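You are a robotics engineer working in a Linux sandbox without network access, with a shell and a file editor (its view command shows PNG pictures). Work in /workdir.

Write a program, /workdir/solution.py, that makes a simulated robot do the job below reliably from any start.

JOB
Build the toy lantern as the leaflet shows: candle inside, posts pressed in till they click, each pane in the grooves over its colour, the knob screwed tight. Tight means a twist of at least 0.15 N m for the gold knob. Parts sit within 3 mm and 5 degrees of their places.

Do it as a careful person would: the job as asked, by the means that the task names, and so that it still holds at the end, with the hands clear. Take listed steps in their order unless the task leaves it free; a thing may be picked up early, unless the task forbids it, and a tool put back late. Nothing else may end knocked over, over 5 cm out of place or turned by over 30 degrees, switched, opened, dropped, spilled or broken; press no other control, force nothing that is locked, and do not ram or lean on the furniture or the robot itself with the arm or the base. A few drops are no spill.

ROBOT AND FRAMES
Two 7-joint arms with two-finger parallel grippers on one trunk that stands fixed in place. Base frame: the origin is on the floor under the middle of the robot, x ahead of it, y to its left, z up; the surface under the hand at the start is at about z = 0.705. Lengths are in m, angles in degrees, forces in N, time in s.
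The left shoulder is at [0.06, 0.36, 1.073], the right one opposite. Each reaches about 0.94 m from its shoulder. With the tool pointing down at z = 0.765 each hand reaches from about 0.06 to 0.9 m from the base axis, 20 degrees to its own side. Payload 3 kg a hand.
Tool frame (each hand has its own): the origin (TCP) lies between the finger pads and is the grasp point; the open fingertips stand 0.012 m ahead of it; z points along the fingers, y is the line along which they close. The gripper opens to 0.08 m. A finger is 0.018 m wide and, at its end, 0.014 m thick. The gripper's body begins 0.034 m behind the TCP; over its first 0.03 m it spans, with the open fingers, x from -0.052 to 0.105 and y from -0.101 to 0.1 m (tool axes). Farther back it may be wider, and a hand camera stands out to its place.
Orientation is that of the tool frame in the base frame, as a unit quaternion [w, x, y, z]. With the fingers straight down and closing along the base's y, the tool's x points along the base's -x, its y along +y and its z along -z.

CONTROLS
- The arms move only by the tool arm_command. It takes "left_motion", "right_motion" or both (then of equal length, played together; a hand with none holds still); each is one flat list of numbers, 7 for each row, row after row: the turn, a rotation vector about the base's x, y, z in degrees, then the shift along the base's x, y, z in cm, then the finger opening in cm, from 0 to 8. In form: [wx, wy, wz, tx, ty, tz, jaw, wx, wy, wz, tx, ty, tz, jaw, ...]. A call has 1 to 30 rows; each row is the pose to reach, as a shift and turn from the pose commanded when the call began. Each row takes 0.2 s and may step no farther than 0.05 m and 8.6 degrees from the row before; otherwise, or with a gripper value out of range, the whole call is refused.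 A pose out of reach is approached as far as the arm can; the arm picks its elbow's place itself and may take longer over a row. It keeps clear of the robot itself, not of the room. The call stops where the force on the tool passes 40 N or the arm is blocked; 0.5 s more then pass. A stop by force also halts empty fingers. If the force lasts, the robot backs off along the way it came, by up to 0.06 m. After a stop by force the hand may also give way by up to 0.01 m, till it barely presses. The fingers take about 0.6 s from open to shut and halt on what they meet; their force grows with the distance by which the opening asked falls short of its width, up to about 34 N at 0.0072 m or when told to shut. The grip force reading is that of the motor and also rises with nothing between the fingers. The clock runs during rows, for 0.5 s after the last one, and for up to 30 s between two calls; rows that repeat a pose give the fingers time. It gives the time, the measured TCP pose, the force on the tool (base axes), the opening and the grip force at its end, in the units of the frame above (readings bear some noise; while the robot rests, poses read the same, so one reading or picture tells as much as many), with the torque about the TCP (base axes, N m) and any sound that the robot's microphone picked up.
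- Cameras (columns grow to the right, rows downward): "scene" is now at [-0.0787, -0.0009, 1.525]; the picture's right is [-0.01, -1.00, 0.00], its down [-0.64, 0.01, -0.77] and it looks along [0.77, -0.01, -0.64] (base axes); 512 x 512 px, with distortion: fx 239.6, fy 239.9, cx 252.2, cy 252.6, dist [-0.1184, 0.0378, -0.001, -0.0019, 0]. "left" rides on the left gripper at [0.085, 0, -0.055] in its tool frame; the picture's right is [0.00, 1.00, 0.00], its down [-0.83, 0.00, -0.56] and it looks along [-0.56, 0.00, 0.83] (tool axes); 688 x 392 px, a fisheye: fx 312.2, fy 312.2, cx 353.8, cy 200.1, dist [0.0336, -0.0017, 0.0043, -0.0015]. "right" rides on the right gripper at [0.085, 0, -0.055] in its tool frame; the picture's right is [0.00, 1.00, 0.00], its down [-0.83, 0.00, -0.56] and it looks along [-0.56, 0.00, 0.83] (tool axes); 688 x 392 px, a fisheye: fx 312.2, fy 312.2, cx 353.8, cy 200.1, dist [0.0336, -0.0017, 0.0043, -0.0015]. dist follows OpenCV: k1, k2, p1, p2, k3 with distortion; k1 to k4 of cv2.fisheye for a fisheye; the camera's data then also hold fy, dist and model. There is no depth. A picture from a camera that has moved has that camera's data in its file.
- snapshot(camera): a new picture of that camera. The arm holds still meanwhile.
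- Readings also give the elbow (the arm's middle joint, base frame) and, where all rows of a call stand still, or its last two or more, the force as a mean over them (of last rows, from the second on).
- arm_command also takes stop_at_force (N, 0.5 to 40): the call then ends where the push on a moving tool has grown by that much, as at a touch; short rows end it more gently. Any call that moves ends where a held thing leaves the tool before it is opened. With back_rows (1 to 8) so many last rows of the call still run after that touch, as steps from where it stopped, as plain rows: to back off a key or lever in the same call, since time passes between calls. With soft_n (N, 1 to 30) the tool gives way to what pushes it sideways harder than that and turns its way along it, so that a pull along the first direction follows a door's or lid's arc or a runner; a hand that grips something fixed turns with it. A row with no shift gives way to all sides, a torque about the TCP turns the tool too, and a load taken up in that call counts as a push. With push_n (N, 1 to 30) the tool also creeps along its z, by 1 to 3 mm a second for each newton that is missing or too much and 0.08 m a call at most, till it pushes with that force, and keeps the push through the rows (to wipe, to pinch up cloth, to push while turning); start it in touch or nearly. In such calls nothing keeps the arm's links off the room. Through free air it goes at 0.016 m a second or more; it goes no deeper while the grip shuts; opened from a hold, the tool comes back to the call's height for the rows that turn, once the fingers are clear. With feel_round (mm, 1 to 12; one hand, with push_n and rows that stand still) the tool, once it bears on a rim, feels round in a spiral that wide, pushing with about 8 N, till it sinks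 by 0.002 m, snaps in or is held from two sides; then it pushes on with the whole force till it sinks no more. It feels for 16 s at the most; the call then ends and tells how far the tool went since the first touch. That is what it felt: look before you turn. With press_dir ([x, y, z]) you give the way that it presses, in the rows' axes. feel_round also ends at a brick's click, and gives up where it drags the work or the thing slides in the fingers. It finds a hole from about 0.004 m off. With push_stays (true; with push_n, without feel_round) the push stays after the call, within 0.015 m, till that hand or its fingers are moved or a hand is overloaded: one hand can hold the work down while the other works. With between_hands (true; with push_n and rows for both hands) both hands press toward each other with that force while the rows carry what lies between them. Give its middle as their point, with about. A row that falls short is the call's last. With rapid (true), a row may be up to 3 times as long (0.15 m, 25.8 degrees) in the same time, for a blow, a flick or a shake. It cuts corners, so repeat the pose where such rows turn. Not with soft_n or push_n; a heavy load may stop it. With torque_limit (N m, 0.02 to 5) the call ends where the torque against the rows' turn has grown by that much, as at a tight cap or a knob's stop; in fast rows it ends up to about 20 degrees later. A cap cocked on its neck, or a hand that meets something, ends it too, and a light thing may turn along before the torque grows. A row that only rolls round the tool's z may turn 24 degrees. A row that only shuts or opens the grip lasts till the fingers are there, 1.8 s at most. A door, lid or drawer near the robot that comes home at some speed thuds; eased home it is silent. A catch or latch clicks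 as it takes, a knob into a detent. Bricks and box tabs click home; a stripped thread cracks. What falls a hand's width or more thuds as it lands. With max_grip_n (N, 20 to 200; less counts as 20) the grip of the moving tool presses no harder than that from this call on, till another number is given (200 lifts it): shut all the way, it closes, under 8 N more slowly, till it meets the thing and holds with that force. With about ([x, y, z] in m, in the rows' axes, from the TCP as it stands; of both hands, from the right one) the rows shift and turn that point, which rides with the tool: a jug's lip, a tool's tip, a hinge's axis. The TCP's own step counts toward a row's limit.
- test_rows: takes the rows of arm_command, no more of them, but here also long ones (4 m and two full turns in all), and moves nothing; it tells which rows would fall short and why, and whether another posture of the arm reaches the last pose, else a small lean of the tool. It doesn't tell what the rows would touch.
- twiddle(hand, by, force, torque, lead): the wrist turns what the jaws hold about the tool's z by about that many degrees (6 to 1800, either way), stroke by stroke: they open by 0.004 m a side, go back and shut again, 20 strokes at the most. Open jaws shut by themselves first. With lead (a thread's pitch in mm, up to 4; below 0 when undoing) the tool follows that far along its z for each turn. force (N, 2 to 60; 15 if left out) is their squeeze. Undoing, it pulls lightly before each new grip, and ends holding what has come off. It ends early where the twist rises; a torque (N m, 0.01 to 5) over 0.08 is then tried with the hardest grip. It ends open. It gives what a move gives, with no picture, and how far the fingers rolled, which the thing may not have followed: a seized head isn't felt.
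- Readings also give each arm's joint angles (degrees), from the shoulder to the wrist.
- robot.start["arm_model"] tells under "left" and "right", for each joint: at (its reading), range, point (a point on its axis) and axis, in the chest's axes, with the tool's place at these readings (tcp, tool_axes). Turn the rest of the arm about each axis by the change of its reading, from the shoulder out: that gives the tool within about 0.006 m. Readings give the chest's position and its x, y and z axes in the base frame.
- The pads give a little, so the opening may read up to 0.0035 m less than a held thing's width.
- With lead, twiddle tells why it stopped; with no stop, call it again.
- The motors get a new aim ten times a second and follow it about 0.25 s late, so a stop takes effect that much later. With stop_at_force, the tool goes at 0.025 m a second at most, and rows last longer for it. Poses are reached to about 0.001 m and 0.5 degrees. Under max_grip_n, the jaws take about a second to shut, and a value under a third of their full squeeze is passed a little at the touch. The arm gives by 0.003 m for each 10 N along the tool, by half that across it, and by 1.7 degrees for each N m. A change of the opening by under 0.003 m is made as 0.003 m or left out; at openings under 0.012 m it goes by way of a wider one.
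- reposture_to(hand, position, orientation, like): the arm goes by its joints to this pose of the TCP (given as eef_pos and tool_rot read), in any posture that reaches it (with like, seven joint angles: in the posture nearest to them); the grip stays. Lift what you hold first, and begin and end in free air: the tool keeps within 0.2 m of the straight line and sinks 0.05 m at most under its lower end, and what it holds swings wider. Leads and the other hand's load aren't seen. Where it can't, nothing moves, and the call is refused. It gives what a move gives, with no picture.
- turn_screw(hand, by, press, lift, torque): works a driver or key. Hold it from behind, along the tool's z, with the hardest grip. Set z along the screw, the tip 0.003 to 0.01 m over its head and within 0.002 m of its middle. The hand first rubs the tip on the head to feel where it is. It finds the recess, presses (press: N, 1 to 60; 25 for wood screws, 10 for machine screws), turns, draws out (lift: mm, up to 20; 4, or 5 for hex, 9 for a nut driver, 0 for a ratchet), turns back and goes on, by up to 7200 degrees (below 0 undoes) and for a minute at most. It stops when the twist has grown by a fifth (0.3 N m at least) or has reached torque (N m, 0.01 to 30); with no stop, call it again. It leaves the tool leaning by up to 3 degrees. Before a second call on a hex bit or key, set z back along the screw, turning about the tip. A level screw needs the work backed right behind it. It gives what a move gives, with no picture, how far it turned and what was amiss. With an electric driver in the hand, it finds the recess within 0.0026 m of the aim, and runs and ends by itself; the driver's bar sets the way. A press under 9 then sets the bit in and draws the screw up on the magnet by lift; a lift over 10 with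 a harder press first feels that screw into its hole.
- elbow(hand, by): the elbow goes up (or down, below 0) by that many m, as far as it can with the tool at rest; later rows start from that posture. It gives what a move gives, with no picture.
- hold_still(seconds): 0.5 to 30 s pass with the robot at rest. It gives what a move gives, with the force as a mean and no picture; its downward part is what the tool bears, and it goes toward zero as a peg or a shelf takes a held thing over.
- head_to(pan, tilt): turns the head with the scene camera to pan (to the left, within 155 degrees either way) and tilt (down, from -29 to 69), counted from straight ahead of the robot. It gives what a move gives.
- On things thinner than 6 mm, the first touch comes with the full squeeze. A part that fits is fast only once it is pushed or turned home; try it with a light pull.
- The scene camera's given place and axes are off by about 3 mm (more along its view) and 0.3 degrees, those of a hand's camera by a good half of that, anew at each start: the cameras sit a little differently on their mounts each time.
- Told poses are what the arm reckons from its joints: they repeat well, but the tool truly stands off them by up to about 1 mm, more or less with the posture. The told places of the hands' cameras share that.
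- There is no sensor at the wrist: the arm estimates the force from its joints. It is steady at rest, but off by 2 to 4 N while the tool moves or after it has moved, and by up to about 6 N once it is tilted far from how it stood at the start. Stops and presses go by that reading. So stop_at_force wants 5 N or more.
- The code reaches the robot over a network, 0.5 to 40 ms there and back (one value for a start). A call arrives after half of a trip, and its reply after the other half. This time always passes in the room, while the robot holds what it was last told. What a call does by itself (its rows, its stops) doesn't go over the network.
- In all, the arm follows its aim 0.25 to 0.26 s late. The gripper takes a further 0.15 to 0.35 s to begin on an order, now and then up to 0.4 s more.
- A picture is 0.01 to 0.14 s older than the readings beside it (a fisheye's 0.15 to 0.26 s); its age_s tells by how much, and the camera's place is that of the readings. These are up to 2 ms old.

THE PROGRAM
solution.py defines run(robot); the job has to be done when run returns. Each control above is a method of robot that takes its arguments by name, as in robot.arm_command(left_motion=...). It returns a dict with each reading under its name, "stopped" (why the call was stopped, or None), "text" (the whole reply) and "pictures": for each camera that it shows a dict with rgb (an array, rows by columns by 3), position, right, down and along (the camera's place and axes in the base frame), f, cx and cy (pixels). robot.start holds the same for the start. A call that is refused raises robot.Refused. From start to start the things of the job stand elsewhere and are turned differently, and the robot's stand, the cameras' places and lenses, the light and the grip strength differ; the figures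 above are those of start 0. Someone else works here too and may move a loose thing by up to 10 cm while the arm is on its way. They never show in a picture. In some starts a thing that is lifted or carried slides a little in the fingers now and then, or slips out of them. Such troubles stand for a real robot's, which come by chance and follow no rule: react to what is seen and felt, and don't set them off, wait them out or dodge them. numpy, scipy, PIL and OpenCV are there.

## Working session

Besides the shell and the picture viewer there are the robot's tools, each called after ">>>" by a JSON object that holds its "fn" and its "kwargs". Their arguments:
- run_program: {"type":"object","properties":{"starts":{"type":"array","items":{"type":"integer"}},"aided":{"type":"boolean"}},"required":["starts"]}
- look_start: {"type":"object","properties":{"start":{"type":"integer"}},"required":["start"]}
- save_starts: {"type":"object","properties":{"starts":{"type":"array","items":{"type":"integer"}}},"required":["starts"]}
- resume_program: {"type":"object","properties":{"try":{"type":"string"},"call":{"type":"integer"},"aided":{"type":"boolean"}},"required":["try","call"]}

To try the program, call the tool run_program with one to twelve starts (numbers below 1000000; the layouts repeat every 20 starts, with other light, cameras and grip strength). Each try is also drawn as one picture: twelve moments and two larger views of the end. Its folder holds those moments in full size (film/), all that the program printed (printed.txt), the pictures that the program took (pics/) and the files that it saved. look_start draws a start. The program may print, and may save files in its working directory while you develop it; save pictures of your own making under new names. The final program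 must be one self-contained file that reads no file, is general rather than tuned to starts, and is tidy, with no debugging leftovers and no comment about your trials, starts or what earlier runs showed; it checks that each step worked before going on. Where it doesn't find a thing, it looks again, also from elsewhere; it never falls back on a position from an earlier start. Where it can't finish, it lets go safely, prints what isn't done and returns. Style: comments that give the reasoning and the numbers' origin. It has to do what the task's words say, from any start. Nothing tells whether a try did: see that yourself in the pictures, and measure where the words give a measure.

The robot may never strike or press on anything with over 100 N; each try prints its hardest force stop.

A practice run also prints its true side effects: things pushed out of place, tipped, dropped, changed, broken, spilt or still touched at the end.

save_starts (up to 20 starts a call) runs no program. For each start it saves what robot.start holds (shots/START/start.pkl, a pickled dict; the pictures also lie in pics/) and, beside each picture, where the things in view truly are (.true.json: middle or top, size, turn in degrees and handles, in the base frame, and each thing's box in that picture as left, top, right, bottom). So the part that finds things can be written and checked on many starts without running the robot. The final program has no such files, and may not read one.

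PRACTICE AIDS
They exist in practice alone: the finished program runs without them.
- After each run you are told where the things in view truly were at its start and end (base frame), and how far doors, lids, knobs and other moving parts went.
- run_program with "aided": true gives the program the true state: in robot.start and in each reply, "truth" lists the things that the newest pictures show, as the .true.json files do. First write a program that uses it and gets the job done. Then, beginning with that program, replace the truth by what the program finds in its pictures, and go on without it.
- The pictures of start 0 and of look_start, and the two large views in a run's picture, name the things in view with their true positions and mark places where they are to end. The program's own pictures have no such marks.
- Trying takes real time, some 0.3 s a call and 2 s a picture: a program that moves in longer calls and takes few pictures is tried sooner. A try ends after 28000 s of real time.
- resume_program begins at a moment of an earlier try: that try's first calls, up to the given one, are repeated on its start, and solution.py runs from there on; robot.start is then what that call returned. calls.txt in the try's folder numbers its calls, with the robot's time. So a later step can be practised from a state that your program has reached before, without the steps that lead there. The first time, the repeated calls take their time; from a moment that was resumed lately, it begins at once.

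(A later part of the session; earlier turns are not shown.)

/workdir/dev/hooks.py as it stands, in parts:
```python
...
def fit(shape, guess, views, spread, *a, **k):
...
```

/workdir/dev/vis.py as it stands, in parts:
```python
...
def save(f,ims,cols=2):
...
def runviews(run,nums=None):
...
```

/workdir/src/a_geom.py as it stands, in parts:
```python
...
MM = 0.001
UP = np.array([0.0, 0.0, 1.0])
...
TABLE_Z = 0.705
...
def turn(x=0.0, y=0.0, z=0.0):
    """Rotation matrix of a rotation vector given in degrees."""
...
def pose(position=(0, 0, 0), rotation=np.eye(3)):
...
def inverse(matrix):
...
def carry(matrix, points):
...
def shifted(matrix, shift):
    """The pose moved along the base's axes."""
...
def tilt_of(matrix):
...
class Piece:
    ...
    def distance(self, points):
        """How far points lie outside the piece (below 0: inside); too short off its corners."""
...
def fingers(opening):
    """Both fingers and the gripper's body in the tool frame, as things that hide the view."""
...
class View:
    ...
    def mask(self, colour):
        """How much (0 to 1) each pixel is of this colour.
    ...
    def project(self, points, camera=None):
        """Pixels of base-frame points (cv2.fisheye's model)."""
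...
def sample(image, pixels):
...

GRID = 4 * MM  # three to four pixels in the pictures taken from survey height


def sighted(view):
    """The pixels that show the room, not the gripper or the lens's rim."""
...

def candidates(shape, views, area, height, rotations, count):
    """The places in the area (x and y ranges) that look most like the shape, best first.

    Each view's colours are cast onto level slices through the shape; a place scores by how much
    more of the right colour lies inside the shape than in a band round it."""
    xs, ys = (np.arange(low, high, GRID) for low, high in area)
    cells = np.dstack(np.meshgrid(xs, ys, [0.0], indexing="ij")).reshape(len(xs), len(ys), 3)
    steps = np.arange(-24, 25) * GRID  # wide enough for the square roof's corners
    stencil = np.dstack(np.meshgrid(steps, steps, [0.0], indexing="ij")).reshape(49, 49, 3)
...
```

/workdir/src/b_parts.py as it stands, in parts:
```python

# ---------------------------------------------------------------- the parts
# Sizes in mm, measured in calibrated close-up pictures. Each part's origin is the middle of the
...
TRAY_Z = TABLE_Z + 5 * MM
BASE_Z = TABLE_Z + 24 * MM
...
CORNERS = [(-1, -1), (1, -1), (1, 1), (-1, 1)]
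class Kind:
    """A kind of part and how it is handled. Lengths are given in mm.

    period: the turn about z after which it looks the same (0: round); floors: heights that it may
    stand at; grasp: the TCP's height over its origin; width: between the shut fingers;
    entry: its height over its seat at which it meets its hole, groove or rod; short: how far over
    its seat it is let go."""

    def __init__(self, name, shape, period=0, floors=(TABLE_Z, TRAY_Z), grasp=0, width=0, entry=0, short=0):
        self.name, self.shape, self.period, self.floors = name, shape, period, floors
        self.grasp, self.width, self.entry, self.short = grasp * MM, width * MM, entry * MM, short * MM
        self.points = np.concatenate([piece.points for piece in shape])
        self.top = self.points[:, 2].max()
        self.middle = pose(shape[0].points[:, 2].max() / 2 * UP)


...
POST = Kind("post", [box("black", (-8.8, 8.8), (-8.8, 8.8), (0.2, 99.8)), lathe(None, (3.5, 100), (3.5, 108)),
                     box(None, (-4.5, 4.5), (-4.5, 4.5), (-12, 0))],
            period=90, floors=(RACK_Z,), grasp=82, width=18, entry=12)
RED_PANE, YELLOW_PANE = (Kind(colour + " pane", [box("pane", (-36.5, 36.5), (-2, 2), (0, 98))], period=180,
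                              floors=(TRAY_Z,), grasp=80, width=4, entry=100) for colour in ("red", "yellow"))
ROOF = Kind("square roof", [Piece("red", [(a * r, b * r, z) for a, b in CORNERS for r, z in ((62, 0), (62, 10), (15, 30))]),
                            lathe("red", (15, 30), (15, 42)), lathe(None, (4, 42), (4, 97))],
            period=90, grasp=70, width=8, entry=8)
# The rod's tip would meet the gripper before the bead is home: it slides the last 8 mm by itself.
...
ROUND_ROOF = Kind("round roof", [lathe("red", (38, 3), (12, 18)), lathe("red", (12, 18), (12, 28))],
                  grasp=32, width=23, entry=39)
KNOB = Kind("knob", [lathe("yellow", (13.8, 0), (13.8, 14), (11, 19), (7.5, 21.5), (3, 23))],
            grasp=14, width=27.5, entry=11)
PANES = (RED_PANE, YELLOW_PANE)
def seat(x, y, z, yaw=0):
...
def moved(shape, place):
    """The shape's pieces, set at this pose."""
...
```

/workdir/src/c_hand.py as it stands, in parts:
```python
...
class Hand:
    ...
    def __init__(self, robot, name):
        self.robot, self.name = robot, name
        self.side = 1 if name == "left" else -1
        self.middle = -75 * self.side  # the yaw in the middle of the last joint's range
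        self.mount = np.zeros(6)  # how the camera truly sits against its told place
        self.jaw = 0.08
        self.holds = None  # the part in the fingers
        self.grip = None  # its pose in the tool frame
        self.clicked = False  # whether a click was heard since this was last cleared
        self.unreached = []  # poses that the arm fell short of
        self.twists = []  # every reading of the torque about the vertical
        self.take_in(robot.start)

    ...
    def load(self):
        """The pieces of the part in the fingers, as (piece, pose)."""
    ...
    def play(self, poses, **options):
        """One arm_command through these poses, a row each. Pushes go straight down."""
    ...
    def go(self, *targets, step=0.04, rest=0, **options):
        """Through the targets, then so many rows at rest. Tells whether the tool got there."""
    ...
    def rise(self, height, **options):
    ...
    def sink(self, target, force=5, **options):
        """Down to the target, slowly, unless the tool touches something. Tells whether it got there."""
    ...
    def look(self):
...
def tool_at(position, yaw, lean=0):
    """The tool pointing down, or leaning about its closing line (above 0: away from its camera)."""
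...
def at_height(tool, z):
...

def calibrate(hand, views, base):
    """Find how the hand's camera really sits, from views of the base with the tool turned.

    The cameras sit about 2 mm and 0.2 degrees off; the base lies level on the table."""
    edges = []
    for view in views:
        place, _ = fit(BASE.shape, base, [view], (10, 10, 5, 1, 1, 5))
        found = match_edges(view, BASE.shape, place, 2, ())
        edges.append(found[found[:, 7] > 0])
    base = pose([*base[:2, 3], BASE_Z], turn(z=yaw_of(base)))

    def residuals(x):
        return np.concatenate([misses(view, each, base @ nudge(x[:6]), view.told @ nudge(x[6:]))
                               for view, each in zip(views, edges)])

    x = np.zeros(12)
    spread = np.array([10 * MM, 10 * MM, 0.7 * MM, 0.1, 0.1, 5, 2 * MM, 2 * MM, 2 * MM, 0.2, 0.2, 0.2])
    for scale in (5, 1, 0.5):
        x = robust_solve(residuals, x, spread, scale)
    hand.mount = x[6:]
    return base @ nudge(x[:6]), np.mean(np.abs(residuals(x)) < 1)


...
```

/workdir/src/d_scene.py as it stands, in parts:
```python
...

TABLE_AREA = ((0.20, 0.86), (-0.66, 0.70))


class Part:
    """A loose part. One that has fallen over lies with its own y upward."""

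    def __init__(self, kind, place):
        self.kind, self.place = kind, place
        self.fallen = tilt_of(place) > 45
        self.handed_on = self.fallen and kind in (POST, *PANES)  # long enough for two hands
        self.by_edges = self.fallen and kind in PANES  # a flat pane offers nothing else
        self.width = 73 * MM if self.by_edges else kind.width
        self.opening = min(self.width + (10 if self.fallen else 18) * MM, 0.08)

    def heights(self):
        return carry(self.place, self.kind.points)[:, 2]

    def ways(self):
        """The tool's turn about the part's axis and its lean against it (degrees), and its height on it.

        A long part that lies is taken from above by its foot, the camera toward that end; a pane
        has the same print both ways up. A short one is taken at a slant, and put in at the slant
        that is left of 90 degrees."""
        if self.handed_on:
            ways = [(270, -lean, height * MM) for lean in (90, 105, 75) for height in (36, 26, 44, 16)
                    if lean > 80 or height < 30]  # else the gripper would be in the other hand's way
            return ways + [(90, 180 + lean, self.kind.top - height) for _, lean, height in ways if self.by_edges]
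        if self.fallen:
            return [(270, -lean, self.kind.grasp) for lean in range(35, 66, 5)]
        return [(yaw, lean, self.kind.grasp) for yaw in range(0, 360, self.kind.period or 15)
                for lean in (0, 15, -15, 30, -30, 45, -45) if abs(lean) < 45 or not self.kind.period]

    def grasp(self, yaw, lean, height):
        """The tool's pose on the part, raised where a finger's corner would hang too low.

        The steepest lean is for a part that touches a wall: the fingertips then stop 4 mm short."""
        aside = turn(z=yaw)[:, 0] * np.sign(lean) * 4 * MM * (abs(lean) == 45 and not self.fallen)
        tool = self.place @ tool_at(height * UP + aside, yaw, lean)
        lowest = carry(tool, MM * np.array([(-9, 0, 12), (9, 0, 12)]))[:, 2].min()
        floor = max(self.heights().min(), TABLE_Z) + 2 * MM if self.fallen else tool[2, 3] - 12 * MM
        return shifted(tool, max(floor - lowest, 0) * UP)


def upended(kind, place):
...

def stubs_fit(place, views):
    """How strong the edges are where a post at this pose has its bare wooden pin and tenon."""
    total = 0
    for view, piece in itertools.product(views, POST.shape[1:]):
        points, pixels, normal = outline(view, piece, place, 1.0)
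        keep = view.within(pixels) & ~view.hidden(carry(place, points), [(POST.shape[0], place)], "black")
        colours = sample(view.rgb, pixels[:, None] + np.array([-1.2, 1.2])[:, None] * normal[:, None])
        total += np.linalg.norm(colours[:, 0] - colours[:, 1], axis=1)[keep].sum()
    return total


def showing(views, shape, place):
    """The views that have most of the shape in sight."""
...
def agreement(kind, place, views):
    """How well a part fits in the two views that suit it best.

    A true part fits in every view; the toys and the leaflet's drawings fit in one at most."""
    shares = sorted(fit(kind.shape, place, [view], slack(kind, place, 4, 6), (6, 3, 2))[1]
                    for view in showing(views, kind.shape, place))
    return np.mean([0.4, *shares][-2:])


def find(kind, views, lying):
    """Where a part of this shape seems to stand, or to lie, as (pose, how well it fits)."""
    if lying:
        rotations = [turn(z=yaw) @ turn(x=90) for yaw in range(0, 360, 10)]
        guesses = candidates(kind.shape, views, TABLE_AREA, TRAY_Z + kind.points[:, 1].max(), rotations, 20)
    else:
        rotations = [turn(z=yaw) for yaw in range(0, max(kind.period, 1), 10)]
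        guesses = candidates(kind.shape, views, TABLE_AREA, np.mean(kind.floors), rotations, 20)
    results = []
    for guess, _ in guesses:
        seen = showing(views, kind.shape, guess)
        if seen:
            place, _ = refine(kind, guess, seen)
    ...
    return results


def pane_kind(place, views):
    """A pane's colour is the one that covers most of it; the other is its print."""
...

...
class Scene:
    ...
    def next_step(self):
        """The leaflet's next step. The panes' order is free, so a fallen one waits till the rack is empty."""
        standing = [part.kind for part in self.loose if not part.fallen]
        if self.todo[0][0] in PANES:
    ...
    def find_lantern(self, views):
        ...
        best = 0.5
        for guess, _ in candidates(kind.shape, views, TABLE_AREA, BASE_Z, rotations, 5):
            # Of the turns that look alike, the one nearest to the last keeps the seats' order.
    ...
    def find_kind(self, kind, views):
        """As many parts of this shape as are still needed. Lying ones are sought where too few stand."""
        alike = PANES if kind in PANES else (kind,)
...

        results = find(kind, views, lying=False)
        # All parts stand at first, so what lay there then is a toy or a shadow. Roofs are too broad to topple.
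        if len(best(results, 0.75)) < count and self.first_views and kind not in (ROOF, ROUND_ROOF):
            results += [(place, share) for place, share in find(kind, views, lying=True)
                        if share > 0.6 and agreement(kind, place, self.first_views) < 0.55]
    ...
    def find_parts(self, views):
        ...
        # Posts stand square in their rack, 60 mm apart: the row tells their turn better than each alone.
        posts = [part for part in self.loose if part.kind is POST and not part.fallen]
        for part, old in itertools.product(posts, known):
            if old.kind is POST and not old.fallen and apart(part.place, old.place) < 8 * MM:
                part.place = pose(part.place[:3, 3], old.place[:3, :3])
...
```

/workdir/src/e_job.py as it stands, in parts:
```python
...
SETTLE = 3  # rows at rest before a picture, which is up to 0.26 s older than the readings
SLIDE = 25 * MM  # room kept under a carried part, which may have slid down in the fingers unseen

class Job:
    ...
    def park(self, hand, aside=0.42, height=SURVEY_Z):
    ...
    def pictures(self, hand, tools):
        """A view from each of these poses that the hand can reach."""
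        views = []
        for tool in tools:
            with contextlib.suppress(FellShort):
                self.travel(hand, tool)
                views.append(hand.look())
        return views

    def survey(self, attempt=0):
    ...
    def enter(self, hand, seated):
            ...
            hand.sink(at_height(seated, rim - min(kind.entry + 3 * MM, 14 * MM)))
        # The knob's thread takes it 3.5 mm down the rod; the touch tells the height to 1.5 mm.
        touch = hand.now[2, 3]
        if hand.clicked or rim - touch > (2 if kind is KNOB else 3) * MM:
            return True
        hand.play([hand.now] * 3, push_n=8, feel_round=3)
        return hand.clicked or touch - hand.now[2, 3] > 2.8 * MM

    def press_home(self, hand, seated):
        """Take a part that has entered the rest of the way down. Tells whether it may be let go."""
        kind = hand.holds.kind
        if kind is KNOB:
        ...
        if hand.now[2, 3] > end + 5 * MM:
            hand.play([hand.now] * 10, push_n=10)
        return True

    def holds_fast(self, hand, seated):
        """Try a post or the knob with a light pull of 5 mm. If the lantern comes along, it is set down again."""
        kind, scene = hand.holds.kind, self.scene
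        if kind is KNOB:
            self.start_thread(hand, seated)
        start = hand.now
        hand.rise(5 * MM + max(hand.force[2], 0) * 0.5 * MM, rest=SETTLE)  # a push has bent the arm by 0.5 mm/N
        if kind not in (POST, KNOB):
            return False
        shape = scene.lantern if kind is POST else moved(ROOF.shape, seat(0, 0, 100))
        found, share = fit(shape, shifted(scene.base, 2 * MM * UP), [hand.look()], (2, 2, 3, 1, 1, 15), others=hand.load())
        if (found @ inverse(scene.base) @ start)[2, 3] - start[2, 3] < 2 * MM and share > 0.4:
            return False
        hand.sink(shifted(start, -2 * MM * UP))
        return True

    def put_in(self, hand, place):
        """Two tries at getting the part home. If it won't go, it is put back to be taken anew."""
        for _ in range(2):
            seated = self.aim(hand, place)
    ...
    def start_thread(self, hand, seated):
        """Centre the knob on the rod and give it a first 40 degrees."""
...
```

```bash
cd /workdir && cat dev/vis.py dev/showfit.py; grep -n "see_grip" runs/028_start306/log.txt | sed -n '20,40p' | cut -c1-140
```

```text
import sys,glob,pickle,json,os
import numpy as np, cv2
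from PIL import Image
G={}
src=''.join(open(f).read() for f in sorted(glob.glob('/workdir/src/*.py')))
exec(compile(src,'src_all','exec'),globals())
def loadpic(f):
    if f.endswith('.pkl'): return list(pickle.load(open(f,'rb'))['pictures'].values())[0]
    p=json.load(open(f[:-4]+'.json')); p['rgb']=np.array(Image.open(f).convert('RGB')); return p
def overlay(view,things,scale=2,crop=True,gain=130,hand=False,pad=25,edges=False,size=None):
    im=np.clip(view.rgb**0.8*gain,0,255).astype(np.uint8)
    P=[]
    for shape,place in things+([([p for p,_ in view.hand[1:]],view.tool)] if hand else []):
        for pc in shape:
            pts,px,n=outline(view,pc,place,2.0)
            hid=view.hidden(carry(place,pts),[(o,place) for o in shape if o is not pc],pc.colour) if pc.colour!='hand' else np.zeros(len(px),bool)
            P.append((px,hid))
    allp=np.concatenate([p for p,h in P])
    x0,y0,x1,y1=0,0,im.shape[1],im.shape[0]
    if crop:
        x0,y0=np.maximum(allp.min(0)-pad,0).astype(int); x1,y1=np.minimum(allp.max(0)+pad,[x1,y1]).astype(int)
    if size: scale=size/max(x1-x0,y1-y0)
    im=cv2.resize(im[y0:y1,x0:x1],None,fx=scale,fy=scale,interpolation=cv2.INTER_CUBIC)
    for px,hid in P:
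        for p,h in zip(px,hid):
            q=((p-[x0,y0]+.5)*scale-.5)
            if abs(q).max()<5000: cv2.circle(im,(int(q[0]*16),int(q[1]*16)),14 if not h else 6,(0,255,255) if not h else (0,0,255),-1,cv2.LINE_AA,4)
    return im[::-1,::-1]
def save(f,ims,cols=2):
    h=max(i.shape[0] for i in ims); w=max(i.shape[1] for i in ims)
    o=np.zeros((h*((len(ims)+cols-1)//cols),w*cols,3),np.uint8)
    for n,i in enumerate(ims): o[h*(n//cols):h*(n//cols)+i.shape[0],w*(n%cols):w*(n%cols)+i.shape[1]]=i
    Image.fromarray(o).save(f)
def p6(T): return np.round(np.r_[T[:3,3]*1000,turn_of(T[:3,:3]@turn(z=-yaw_of(T)))[:2],yaw_of(T)],2)
np.set_printoptions(suppress=True,linewidth=200)
def runviews(run,nums=None):
    d=glob.glob(f'/workdir/runs/{run}*')[0] if not os.path.isdir(run) else run
    fs=[f for f in sorted(glob.glob(d+'/pics/*.png'),key=lambda f:int(os.path.basename(f).split('_')[0])) if not os.path.basename(f).startswith('000')]
    out={}
    for l,f in zip(open(d+'/views.txt'),fs):
        n,h,w,m=json.loads(l)[:4]
        if nums is None or n in nums: out[n]=View(loadpic(f),w,np.array(m))
    return out
# showfit.py run kind who view..: overlay of logged fits (tool-frame fits need the grip from states)
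exec(open('/workdir/dev/vis.py').read())
import base64
run,name=sys.argv[1:3]; ns=[int(a) for a in sys.argv[3:]]
K={k.name:k for k,_ in STEPS}[name]; V=runviews(run,ns); ims=[]
S=[l.split() for l in open(f'/workdir/runs/{run}/states.txt')]
grips=[h['grip'] for l in S if l[1]=='aim' for h in pickle.loads(base64.b64decode(l[2]))['hands'] if h['holds'] and h['holds'][0]==name]
F=[json.loads(l) for l in open(f'/workdir/runs/{run}/fits.txt')]
for n in ns:
    v=V[n]
    for f in F:
        if f[0]=='see_grip' and f[1]==[n]:
            ims.append(overlay(v,[(K.shape,np.array(f[3])@grips[-1])],size=400,pad=40,gain=150,hand=False))
    w=View.__new__(View); w.__dict__=dict(v.__dict__); w.rgb=np.dstack([v.mask(K.shape[0].colour)]*3)
    ims.append(overlay(w,[(K.shape,v.tool@grips[-1])],size=400,pad=40,gain=200))
save('/tmp/a.png',ims,3)
226:   fit see_grip [38] [582.6 -7.8 848.8 0.0 0.0 -22.8] d [-0.1 0.0 0.6 0.0 0.0 0.1] 0.98
265:   fit see_grip [42] [597.8 32.1 947.1 -0.2 -0.4 67.6] d [-0.1 -0.0 -0.0 -0.4 0.0 0.2] 0.63
268:   fit see_grip [43] [597.4 30.2 934.2 -0.0 0.0 66.5] d [-0.1 0.0 -0.0 0.0 0.0 -0.1] 0.49
279:   fit see_grip [44] [598.0 31.0 947.1 0.2 0.6 66.6] d [-0.1 -0.0 -0.0 0.6 0.0 -0.1] 0.56
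282:   fit see_grip [45] [593.8 27.6 933.7 0.0 0.2 69.6] d [-0.1 -0.0 -0.0 0.2 0.0 0.2] 0.56
366:   fit see_grip [58] [593.0 27.4 946.7 0.0 0.2 69.8] d [-0.0 -0.0 0.1 0.2 0.0 0.2] 0.74
369:   fit see_grip [59] [593.1 26.8 933.8 -0.0 0.1 70.0] d [-0.0 0.0 0.1 0.1 0.0 0.0] 0.68
410:   fit see_grip [63] [647.7 51.7 947.8 0.1 0.0 -20.1] d [-0.1 -0.0 0.1 0.1 0.0 0.3] 0.70
413:   fit see_grip [64] [646.5 51.9 933.7 0.1 0.0 -20.9] d [-0.1 0.0 0.1 0.1 0.0 -0.0] 0.64
454:   fit see_grip [68] [617.5 -26.9 947.5 0.0 0.0 -20.5] d [-0.1 -0.1 0.1 0.0 0.0 0.2] 0.65
457:   fit see_grip [69] [617.3 -26.6 934.4 0.0 0.0 -20.7] d [-0.1 0.0 0.1 -0.0 0.0 -0.1] 0.70
599:   fit see_grip [123] [671.4 -2.5 946.7 0.0 0.1 69.2] d [-0.0 -0.0 0.1 0.1 0.0 0.1] 0.76
602:   fit see_grip [124] [671.9 -2.3 934.4 0.0 0.1 69.6] d [0.0 -0.0 0.1 0.1 0.0 -0.0] 0.75
642:   fit see_grip [128] [482.6 69.8 938.4 -0.0 0.0 69.4] d [0.3 -0.0 0.7 0.0 0.0 -0.2] 0.86
643:   fit see_grip [128] [482.6 69.8 938.4 -0.0 0.0 69.4] d [0.3 -0.0 0.7 0.0 0.0 -0.2] 0.87
646:   fit see_grip [129] [633.3 11.1 930.7 0.0 0.0 69.6] d [-0.1 -0.1 -0.0 0.0 -0.0 -0.0] 0.84
647:   fit see_grip [129] [633.3 11.1 930.7 0.0 -0.0 69.6] d [-0.1 -0.1 -0.0 0.0 -0.0 -0.0] 0.84
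688:   fit see_grip [133] [632.9 12.9 973.4 -0.0 -0.0 -20.4] d [-0.0 -0.0 0.3 0.0 -0.0 -0.0] 0.71
689:   fit see_grip [133] [632.9 12.9 973.4 0.0 -0.0 -20.4] d [-0.0 -0.0 0.3 0.0 -0.0 -0.0] 0.71
692:   fit see_grip [134] [634.6 11.3 966.8 0.0 0.0 -20.4] d [0.0 -0.0 -0.0 0.0 0.0 0.0] 0.68
693:   fit see_grip [134] [634.6 11.3 966.8 0.0 0.0 -20.4] d [0.0 -0.0 -0.0 0.0 0.0 0.0] 0.68
```

```bash
cd /workdir && cat > dev/t18.py <<'E'
exec(open('/workdir/dev/vis.py').read())
V=runviews('028_start306',[42,43,58,59,68,69])
ims=[]
for n,v in V.items():
    im=np.clip(v.rgb**0.8*150,0,255).astype(np.uint8)[40:392,290:420]
    ims.append(cv2.resize(im,None,fx=2,fy=2,interpolation=cv2.INTER_CUBIC)[::-1,::-1])
save('/tmp/a.png',ims,6)
E
python3 dev/t18.py
```

```text
(no output)
```

View /tmp/a.png

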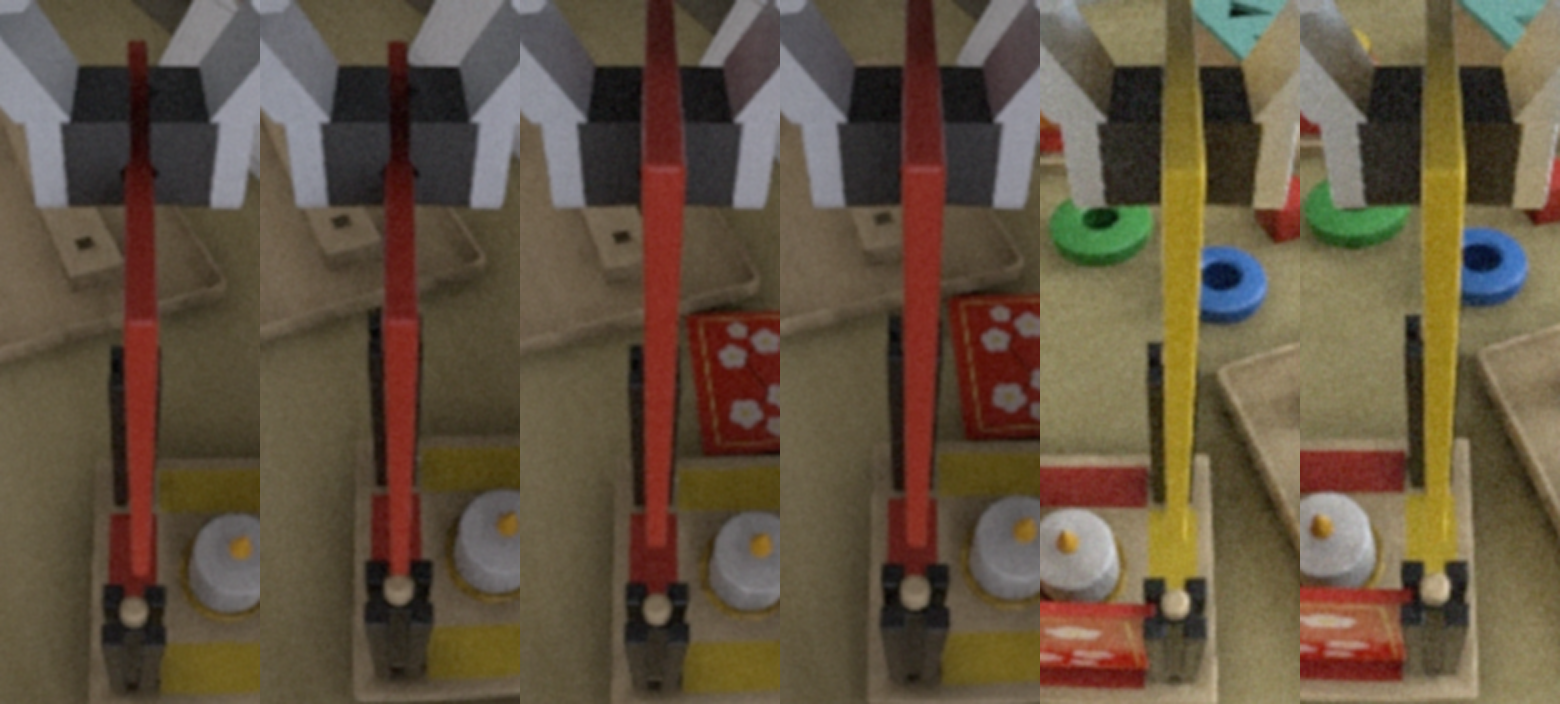

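```bash
cd /workdir && cp -r src old/src_028
python3 - <<'E'
import re
f='/workdir/src/e_job.py'; s=open(f).read()
old=s[s.index("        # The knob's thread takes it 3.5 mm down the rod"):s.index("    def press_home")]
new='''        touch = hand.now[2, 3]
        if touch > rim + 6 * MM:  # it has slid in the fingers, and feeling round would only twist it there
            return False
        entered = rim - (2 if kind is KNOB else 3) * MM  # the knob's thread stops it 3.5 mm down the rod
        if touch > entered and not hand.clicked:
            hand.play([hand.now] * 3, push_n=8, feel_round=3)
        return hand.clicked or hand.now[2, 3] <= max(entered, touch - 2.8 * MM)

'''
s=s.replace(old,new)
s=s.replace('''            hand.play([hand.now] * 10, push_n=10)
        return True
''','''            hand.play([hand.now] * 10, push_n=10)
        return kind not in PANES or hand.now[2, 3] < end + kind.entry / 2  # else it may have missed a groove
''')
old=s[s.index("    def holds_fast"):s.index("    def put_in")]
new='''    def holds_fast(self, hand, seated):
        """Draw the part back by 6 mm. If the lantern comes along with a post, or the roof with the knob,
        the part is in after all and is set down again."""
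        kind, scene = hand.holds.kind, self.scene
        if kind is KNOB:
            self.start_thread(hand, seated)
        start = hand.now
        hand.rise(MM + max(hand.force[2], 0) * 0.55 * MM)  # a push has bent the arm by 0.55 mm/N
        hand.go(shifted(start, 6 * MM * UP), step=4 * MM, rest=SETTLE)
        if kind not in (POST, KNOB):
            return False
        shape = scene.lantern if kind is POST else moved(ROOF.shape, seat(0, 0, 100))
        found, share = fit(shape, shifted(scene.base, 3 * MM * UP), [hand.look()], (2, 2, 4, 1, 1, 15), others=hand.load())
        if (found @ inverse(scene.base) @ start)[2, 3] - start[2, 3] < 3 * MM and share > 0.4:
            return False
        hand.sink(shifted(start, -2 * MM * UP))
        return True

'''
s=s.replace(old,new)
s=s.replace('''        views = []
        for hand in self.hands[::-1]:
            if not hand.holds:
                hand.jaw = 0.08
''','''        views = []
        for hand in sorted(self.hands[::-1], key=lambda each: not each.holds):
            if hand.holds:
                self.park(hand)
            else:
                hand.jaw = 0.08
''')
s=s.replace("SLIDE = 25 * MM  # room kept under a carried part, which may have slid down in the fingers unseen","SLIDE = 31 * MM  # room kept under a carried part, which may slide down the pads this far before it drops")
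open(f,'w').write(s)
E
cat dev/e8.py dev/t17.py; ls runs | grep ^025; cat runs/025_start*/final_truth.json | head -c 1200
```

```text
# forced drops: each kind is picked, and dropped somewhere on its way; then pictures with truth
import random
def _drop_flight(job, hand, place, rng, late):
    target = job.scene.base @ place @ inverse(hand.grip)
    z = job.cruise(hand, hand.now) + (0.092 if late else 0)
    tool = pose(target[:3, 3], hand.now[:3, :3])
    way = [at_height(hand.now, z), hand.eased(at_height(tool, z))]
    poses = hand.line(hand.now, way[0], 0.04); up = len(poses); poses += hand.line(way[0], way[1], 0.04)
    k = rng.randrange(0, up + 2) if rng.random() < 0.6 else rng.randrange(0, len(poses))
    poses = poses[:k + 4][:30]
    rows = []
    for i, each in enumerate(poses):
        rows += [*turn_of(each[:3, :3] @ hand.now[:3, :3].T), *(100 * (each[:3, 3] - hand.now[:3, 3])), 100 * min(hand.width + 0.008, 0.08) if i >= k - 1 else 0]
    LOG('DROP at row', k, 'of', up)
    hand.holds = None; hand.jaw = min(hand.width + 0.008, 0.08)
    hand.take_in(hand.robot.arm_command(**{hand.name + '_motion': [round(float(v), 4) for v in rows]}))
def run(robot):
    job = Job(robot); job.begin()
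    rng = random.Random(int(abs(job.scene.base[0, 3]) * 1e6))
    for i in (0, 1, 5, 7, 9, 10, 11, 12):
        kind, place = STEPS[i]
        try:
            LOG('PICK', kind.name)
            parts = [p for p in job.scene.loose if p.kind is kind]
            part, hand, way = job.choose_grasp(parts, place)
            if job.sight(hand, part, way) and job.grip(hand, part, way):
                job.scene.loose.remove(part)
                hand.rise(24 * MM)
                _drop_flight(job, hand, place, rng, i > 9)
        except (GiveUp, FellShort, Slipped) as e:
            LOG('FAILED', kind.name, repr(e))
    truth = {}
    _take = Hand.take_in
    def _t(self, reply):
        truth['last'] = reply.get('truth'); return _take(self, reply)
    Hand.take_in = _t
    _snap = robot.snapshot
    every = []
    _lk2 = Hand.look
    def _l(self):
        v = _lk2(self); self.play([self.now]); every.append((v.number, truth['last'])); return v
    Hand.look = _l
    _dump(job, 'after')
    job.survey(0); job.survey(1)
    _json.dump(every, open('final_truth.json', 'w'))
# offline: find dropped parts in the survey views of forced-drop runs
exec(open('/workdir/dev/vis.py').read())
import time,base64
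TN={'candle':'toy candle','post':'lantern post','red pane':'red picture pane','yellow pane':'yellow picture pane','square roof':'square lantern roof','bead':'green lantern bead','round roof':'round lantern roof','knob':'gold knob'}
ims=[]
for d in [d for a in sys.argv[1:] for d in sorted(glob.glob(f'/workdir/runs/{a}*'))]:
    E=json.load(open(d+'/final_truth.json')); ns=[n for n,_ in E][:8]
    V=list(runviews(d,ns).values())
    T={}
    for n,t in E:
        for o in t or []:
            if o['name'] in TN.values() and o['centre'][2]>.6: T[(o['name'],tuple(round(c,2) for c in o['centre']))]=o
    sc=Scene(); sc.first_views=list(runviews(d,range(1,9)).values()); M={json.loads(l)[1]:json.loads(l)[3] for l in open(d+'/views.txt')}; [v.set_mount(np.array(M['right' if i<4 else 'left'])) for i,v in enumerate(sc.first_views)]; t0=time.time(); ok=sc.find_lantern(V); sc.find_parts(V); print('==',d[-12:],ok,round(time.time()-t0,1),'s')
    for p in sc.loose:
        pts=p.kind.points; c=carry(p.place,(pts.min(0)+pts.max(0))/2)
        c_=[(np.linalg.norm(np.array(o['centre'])-c),k) for k,o in T.items() if o['name']==TN[p.kind.name]]
        e,k=min(c_) if c_ else (9,None)
        o=T.pop(k) if e<.03 else None
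        if o is None or e>.003 or abs(o['tilt']-tilt_of(p.place))>4 or p.fallen:
            seen=showing(V,p.kind.shape,p.place)
            extra=f"stubs {stubs_fit(p.place,seen):.1f} vs {stubs_fit(upended(POST,p.place),seen):.1f}" if p.kind is POST and p.fallen else ''
            extra+=f' agree {agreement(p.kind,p.place,V):.2f} first {agreement(p.kind,p.place,sc.first_views):.2f}'
            print('  ',p.kind.name,np.round(c*1000),'tilt',round(tilt_of(p.place)),'FALSE' if o is None else f"err {np.round((c-o['centre'])*1000)} true tilt {o['tilt']}",extra)
            v=min(V,key=lambda v:np.linalg.norm(v.project(c)-[344,150]))
            ims.append(overlay(v,[(p.kind.shape,p.place)],size=260,gain=150))
    for o in T.values(): print('   MISSED',o['name'],o['centre'],o['tilt'])
save('/tmp/a.png',ims,6)
025_start200
025_start202
025_start204
025_start205
025_start208
025_start210
[[34, [{"name": "lantern base", "centre": [0.659, 0.052, 0.72], "size": [0.12, 0.12, 0.03], "yaw": 100.0, "tilt": 0, "foot_top_z": [0.705, 0.735]}, {"name": "toy candle", "centre": [0.527, 0.098, 0.723], "size": [0.036, 0.036, 0.048], "yaw": -42.0, "tilt": 91, "foot_top_z": [0.697, 0.748]}, {"name": "red picture pane", "centre": [0.779, -0.156, 0.721], "size": [0.073, 0.004, 0.098], "yaw": -112.0, "tilt": 90, "foot_top_z": [0.705, 0.738]}, {"name": "yellow picture pane", "centre": [0.612, -0.153, 0.759], "size": [0.073, 0.004, 0.098], "yaw": -90.0, "tilt": 4, "foot_top_z": [0.71, 0.808]}, {"name": "yellow picture pane", "centre": [0.497, -0.161, 0.759], "size": [0.073, 0.004, 0.098], "yaw": -90.0, "tilt": 3, "foot_top_z": [0.71, 0.808]}, {"name": "red picture pane", "centre": [0.557, -0.16, 0.759], "size": [0.073, 0.004, 0.098], "yaw": -90.0, "tilt": 2, "foot_top_z": [0.71, 0.808]}, {"name":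 "square lantern roof", "centre": [0.529, -0.303, 0.758], "size": [0.124, 0.124, 0.097], "yaw": -89.0, "tilt": 0, "foot_top_z": [0.71, 0.807]}, {"name": "green lantern bead", "centre": [0.581, 0.431, 0.718], "size": [0.028, 0.028, 0.016], "yaw": 58.0, "tilt": 0, "foot_top_z": [0.71, 0.726]}, {"n
```

```bash
cd /workdir && python3 - <<'E'
f='/workdir/src/a_geom.py'; s=open(f).read()
old=s[s.index("def candidates(shape"):s.index("# ---------------------------------------------------------------- the parts")] if "the parts" in s else s[s.index("def candidates(shape"):]
new='''def cast(views, colour, heights):
    """How much of this colour the views show, in the mean, in each cell over the table at these heights."""
    cells = np.dstack(np.meshgrid(*TABLE_CELLS, [0.0], indexing="ij")).reshape(*map(len, TABLE_CELLS), 3)
    total, seen = np.zeros((2, *cells.shape[:2], len(heights)), np.float32)
    for view in views:
        clear = sighted(view)
        for level, height in enumerate(heights):
            pixels = view.project(cells + height * UP)
            weight = sample(clear, pixels)
            total[..., level] += weight * sample(view.mask(colour), pixels)
            seen[..., level] += weight
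    return total / np.maximum(seen, 1)


def candidates(shape, views, height, rotations, count):
    """The poses at this height that look most like the shape, best first.

    The views' colours are cast onto level slices through the shape; a pose scores by how much
    more of the right colour lies inside the shape than in a band round it."""
    steps = np.arange(-24, 25) * GRID  # wide enough for the square roof's corners
    stencil = np.dstack(np.meshgrid(steps, steps, [0.0], indexing="ij")).reshape(49, 49, 3)
    scores = np.zeros((len(rotations), *map(len, TABLE_CELLS)), np.float32)
    colours = {piece.colour for piece in shape} - {None}
    for colour in colours:
        pieces = [piece for piece in shape if piece.colour == colour]
        tall = np.concatenate([piece.points for piece in pieces]) @ rotations[0][2]
        levels = np.linspace(tall.min(), tall.max(), int(np.clip(np.ptp(tall) / (6 * MM), 1, 5)) + 2)[1:-1]
        slices = np.moveaxis(cast(views, colour, height + levels), 2, 0)
        for score, rotation in zip(scores, rotations):
            gap = np.array([np.min([piece.distance((stencil + level * UP) @ rotation) for piece in pieces], axis=0)
                            for level in levels])
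            inside, band = gap < 1.5 * MM, (gap > 4 * MM) & (gap < 12 * MM)
            for picture, kernel in zip(slices, inside / inside.sum() - band / band.sum()):
                score += cv2.filter2D(picture, -1, kernel / len(colours), borderType=cv2.BORDER_CONSTANT)
    best, which = scores.max(axis=0), scores.argmax(axis=0)
    peaks = np.argwhere((best == cv2.dilate(best, np.ones((11, 11)))) & (best > 0.08))
    peaks = sorted(map(tuple, peaks), key=lambda peak: -best[peak])[:count]
    return [pose([TABLE_CELLS[0][i], TABLE_CELLS[1][j], height], rotations[which[i, j]]) for i, j in peaks]


def tumbled(piece, views, count):
    """Like candidates, for a block at any tilt and up to 0.14 m over the table.

    Of 2000 random turns one lies within about 8 degrees of the block's."""
    margin = 20  # cells, enough for half a pane's diagonal and its band
    volume = np.pad(cast(views, piece.colour, TABLE_Z + GRID * np.arange(35)) ** 2, margin)
    corner = np.array([TABLE_CELLS[0][0], TABLE_CELLS[1][0], TABLE_Z]) - margin * GRID
    seeds = 2 * np.argwhere(volume[::2, ::2, ::2] > 0.3)
    middle, half = piece.points.mean(axis=0), np.ptp(piece.points, axis=0) / 2
    random = np.random.default_rng(0)
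    inside = random.uniform(-1, 1, (50, 3)) * half
    band = random.uniform(-1, 1, (2000, 3)) * (half + 12 * MM)
    band = band[piece.distance(band + middle) > 6 * MM][:70]
    weights = np.repeat([1 / 50, -1 / 70], [50, 70]).astype(np.float32)
    strides = np.array(volume.strides) // volume.itemsize
    rotations = Rotation.from_quat(random.normal(size=(2000, 4))).as_matrix()
    scores = np.array([volume.take((seeds @ strides)[:, None] + offsets @ strides) @ weights
                       for offsets in (np.concatenate([inside, band]) @ rotations.mT / GRID).round().astype(int)])
    places, centres = [], corner + seeds * GRID
    best, which = scores.max(axis=0), scores.argmax(axis=0)
    while len(places) < count and best.max(initial=0) > 0.1:
        seed = best.argmax()
        places.append(pose(centres[seed], rotations[which[seed]]) @ pose(-middle))
        best[np.linalg.norm(centres - centres[seed], axis=1) < 20 * MM] = 0
    return places
'''
s=s.replace(old,new)
s=s.replace('''GRID = 4 * MM  # three to four pixels in the pictures taken from survey height
''','''GRID = 4 * MM  # three to four pixels in the pictures taken from survey height
TABLE_CELLS = np.arange(0.20, 0.86, GRID), np.arange(-0.66, 0.70, GRID)
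''')
open(f,'w').write(s)
E
python3 -c "import numpy; print(numpy.__version__)"; tail -3 src/a_geom.py; head -5 src/b_parts.py
```

```text
2.3.5
        places.append(pose(centres[seed], rotations[which[seed]]) @ pose(-middle))
        best[np.linalg.norm(centres - centres[seed], axis=1) < 20 * MM] = 0
    return places


# ---------------------------------------------------------------- the parts
# Sizes in mm, measured in calibrated close-up pictures. Each part's origin is the middle of the
# face that it stands on (the base's: of its top face), with z up.
```

```bash
cd /workdir && python3 - <<'E'
f='/workdir/src/d_scene.py'; s=open(f).read()
old=s[s.index("TABLE_AREA = "):s.index("def stubs_fit")]
new='''class Part:
    """A loose part, standing or as it has fallen."""

    def __init__(self, kind, place):
        self.kind, self.place = kind, place

    def upright(self):
        return tilt_of(self.place) < 8  # a pane leans by up to 4 degrees in its rack

    def heights(self):
        return carry(self.place, self.kind.points)[:, 2]

    def grasps(self):
        """Every way of taking it with the tool no more than 50 degrees off the vertical.

        A post or pane that has toppled is taken across its foot, the camera toward that end, and
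        handed on to the other hand. A pane has the same print both ways up, so either end will do."""
        kind = self.kind
        ways = [(yaw, lean, kind.grasp) for yaw in range(0, 360, kind.period or 15)
                for lean in range(-60, 61, 15 if self.upright() else 5) if abs(lean) <= kind.lean]
        if kind in (POST, *PANES):
            across = [(yaw, -lean, height * MM) for yaw in range(0, 360, 90) for lean in (90, 105, 75)
                      for height in (36, 26, 44, 16) if lean > 80 or height < 30]  # out of the other hand's way
            ways += across + [(yaw, 180 + lean, kind.top - height) for yaw, lean, height in across if kind in PANES]
        return [grasp for grasp in (Grasp(self, *way) for way in ways) if tilt_of(self.place @ grasp.on_part) > 130]


class Grasp:
    """A way of holding a part: the tool's turn about the part's axis, its lean against that axis
    (degrees), and the TCP's height on it."""

    def __init__(self, part, yaw, lean, height):
        self.part, self.kind, self.lean = part, part.kind, lean
        self.handed_on = abs(lean) > 60
        self.by_edges = part.kind in PANES and yaw % 180 == 90
        self.width = 73 * MM if self.by_edges else part.kind.width
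        self.opening = min(self.width + (18 if part.upright() else 10) * MM, 0.08)
        short = 0  # of the part's axis
        if self.handed_on and part.kind in PANES and not self.by_edges:
            short = 19 * MM  # so that the pane's edge clears the gripper
        elif abs(lean) >= 45 and part.upright():
            short = 4 * MM  # only a part that touches a wall is taken so steeply
        self.on_part = tool_at(height * UP + turn(z=yaw)[:, 0] * np.sign(lean) * short, yaw, lean)

    def tool(self):
        """The tool's pose, raised where a fingertip's corner would hang too low."""
        tool = self.part.place @ self.on_part
        if self.part.upright():
            floor, wide = tool[2, 3] - 12 * MM, 0
        else:
            floor, wide = max(self.part.heights().min(), TABLE_Z) + 2 * MM, self.opening / 2 + 14 * MM
        lowest = carry(tool, [(9 * MM * a, wide * b, 12 * MM) for a, b in CORNERS])[:, 2].min()
        return drawn(tool, tool[2, 3] + max(floor - lowest, 0))


def upended(kind, place):
    """A post's or pane's pose with its ends changed over."""
    return place @ kind.middle @ pose(rotation=turn(y=180)) @ inverse(kind.middle)


def on_floor(kind, place):
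    """Whether a part at this pose stands on the table, a tray or its rack."""
    return Part(kind, place).upright() and min(abs(place[2, 3] - z) for z in kind.floors) < 5 * MM


def slack(kind, shift, degrees, standing):
    """A spread for fit. A standing part may be shifted and turned, and a pane leans in its rack;
    one that has dropped may lie anyhow."""
    if standing:
        return shift, shift, 0.5, 2 * (kind in PANES), 0, degrees * (kind.period > 0)
    return shift, shift, shift, degrees, degrees, degrees * (kind.period > 0)


def refine(kind, guess, views, others=()):
    """Fit a part on each floor that it may stand on or, where that fails, free to lift and tilt.

    A post is so slim that its turn may be far off: where it fits badly, other turns are tried."""
    def best_of(guesses, spread, reaches):
        best = guess, 0
        for yaw in (0, -30, 30) if kind is POST else (0,):
            for each in guesses if best[1] < 0.8 else ():
                place, share = fit(kind.shape, each @ pose(rotation=turn(z=yaw)), views, spread, reaches, others)
                if share > best[1] and Part(kind, place).heights().min() > TABLE_Z - 6 * MM:
                    best = place, share
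        return best

    floors = [at_height(guess, z) for z in kind.floors if on_floor(kind, guess)]
    standing = best_of(floors, slack(kind, 8, 12, True), (12, 6, 3, 2))
    if standing[1] > (0.8 if kind.period else 0.6):  # glossy round parts fit less well
        return standing
    free = best_of([guess, shifted(guess, 15 * MM * UP)], slack(kind, 8, 8, False), (16, 12, 6, 3, 2))
    return free if free[1] > standing[1] + 0.1 else standing


'''
s=s.replace(old,new)
s=s.replace('''    shares = sorted(fit(kind.shape, place, [view], slack(kind, place, 4, 6), (6, 3, 2))[1]
                    for view in showing(views, kind.shape, place))
''','''    spread = slack(kind, 4, 6, True) if on_floor(kind, place) else slack(kind, 2, 2, False)
    shares = sorted(fit(kind.shape, place, [view], spread, (6, 3, 2))[1] for view in showing(views, kind.shape, place))
''')
old=s[s.index("def find(kind"):s.index("def pane_kind")]
new='''def guesses(kind, views, fallen):
    """Rough poses at which a part of this shape may stand, or may have fallen."""
    if not fallen:
        rotations = [turn(z=yaw) for yaw in range(0, max(kind.period, 1), 10)]
        return candidates(kind.shape, views, np.mean(kind.floors), rotations, 20)
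    if not kind.period:
        rotations = [turn(z=yaw) @ turn(x=90) for yaw in range(0, 360, 10)]
        return candidates(kind.shape, views, TRAY_Z + kind.points[:, 1].max(), rotations, 20)
    places = [min(place, upended(kind, place), key=tilt_of) for place in tumbled(kind.shape[0], views, 25)]
    # A post is most likely to rest on one of its sides.
    return [place @ pose(rotation=turn(z=-np.degrees(np.arctan2(*place[2, :2])) * (kind is POST))) for place in places]


def find(kind, views, fallen):
    """Where a part of this shape seems to be, as (pose, how well it fits)."""
    results = []
    for guess in guesses(kind, views, fallen):
        seen = showing(views, kind.shape, guess)
        if seen:
            place, _ = refine(kind, guess, seen)
            if kind is POST and tilt_of(place) > 60:
                place = max(place, upended(kind, place), key=lambda each: stubs_fit(each, seen))
            # A fit that was free to lift and tilt the shape has to be the better for it.
            results.append((place, agreement(kind, place, seen) - 0.08 * (not on_floor(kind, place))))
    return results


'''
s=s.replace(old,new)
s=s.replace("for guess, _ in candidates(kind.shape, views, TABLE_AREA, BASE_Z, rotations, 5):","for guess in candidates(kind.shape, views, BASE_Z, rotations, 5):")
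s=s.replace("standing = [part.kind for part in self.loose if not part.fallen]","standing = [part.kind for part in self.loose if part.upright()]")
s=s.replace("results = find(kind, views, lying=False)","results = find(kind, views, fallen=False)")
s=s.replace("find(kind, views, lying=True)","find(kind, views, fallen=True)")
s=s.replace("part.kind is POST and not part.fallen]","part.kind is POST and on_floor(POST, part.place)]")
s=s.replace("if old.kind is POST and not old.fallen and","if old.kind is POST and on_floor(POST, old.place) and")
s=s.replace("Lying ones are sought","Fallen ones are sought")
open(f,'w').write(s)

f='/workdir/src/b_parts.py'; s=open(f).read()
s=s.replace('''    stand at; grasp: the TCP's height over its origin; width: between the shut fingers;
    entry: its height over its seat at which it meets its hole, groove or rod; short: how far over
    its seat it is let go."""

    def __init__(self, name, shape, period=0, floors=(TABLE_Z, TRAY_Z), grasp=0, width=0, entry=0, short=0):
        self.name, self.shape, self.period, self.floors = name, shape, period, floors
''','''    stand at; grasp: the TCP's height over its origin; width: between the shut fingers; lean: how far
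    the tool can lean against it without touching it elsewhere; entry: its height over its seat at
    which it meets its hole, groove or rod; short: how far over its seat it is let go."""

    def __init__(self, name, shape, period=0, floors=(TABLE_Z, TRAY_Z), grasp=0, width=0, lean=60, entry=0, short=0):
        self.name, self.shape, self.period, self.floors, self.lean = name, shape, period, floors, lean
''')
s=s.replace("grasp=82, width=18, entry=12","grasp=82, width=18, lean=45, entry=12")
s=s.replace("grasp=80, width=4, entry=100) for colour","grasp=80, width=4, lean=30, entry=100)\n                         for colour")
s=s.replace("grasp=70, width=8, entry=8","grasp=70, width=8, lean=30, entry=8")
s=s.replace("grasp=32, width=23, entry=39","grasp=32, width=23, lean=45, entry=39")
open(f,'w').write(s)

f='/workdir/src/c_hand.py'; s=open(f).read()
s=s.replace('''def calibrate(hand''','''def drawn(tool, z):
    """The tool at this height, moved as steeply as it can be while a part slides between its fingers."""
    way = UP - tool[2, 1] * tool[:3, 1]
    return shifted(tool, way * (z - tool[2, 3]) / way[2])


def calibrate(hand''')
s=s.replace("self.holds = None  # the part in the fingers\n        self.grip = None  # its pose in the tool frame","self.holds = None  # the grasp on the part in the fingers\n        self.grip = None  # that part's pose in the tool frame")
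open(f,'w').write(s)
E
grep -n "part\b" src/e_job.py | wc -l
```

```text
88
```

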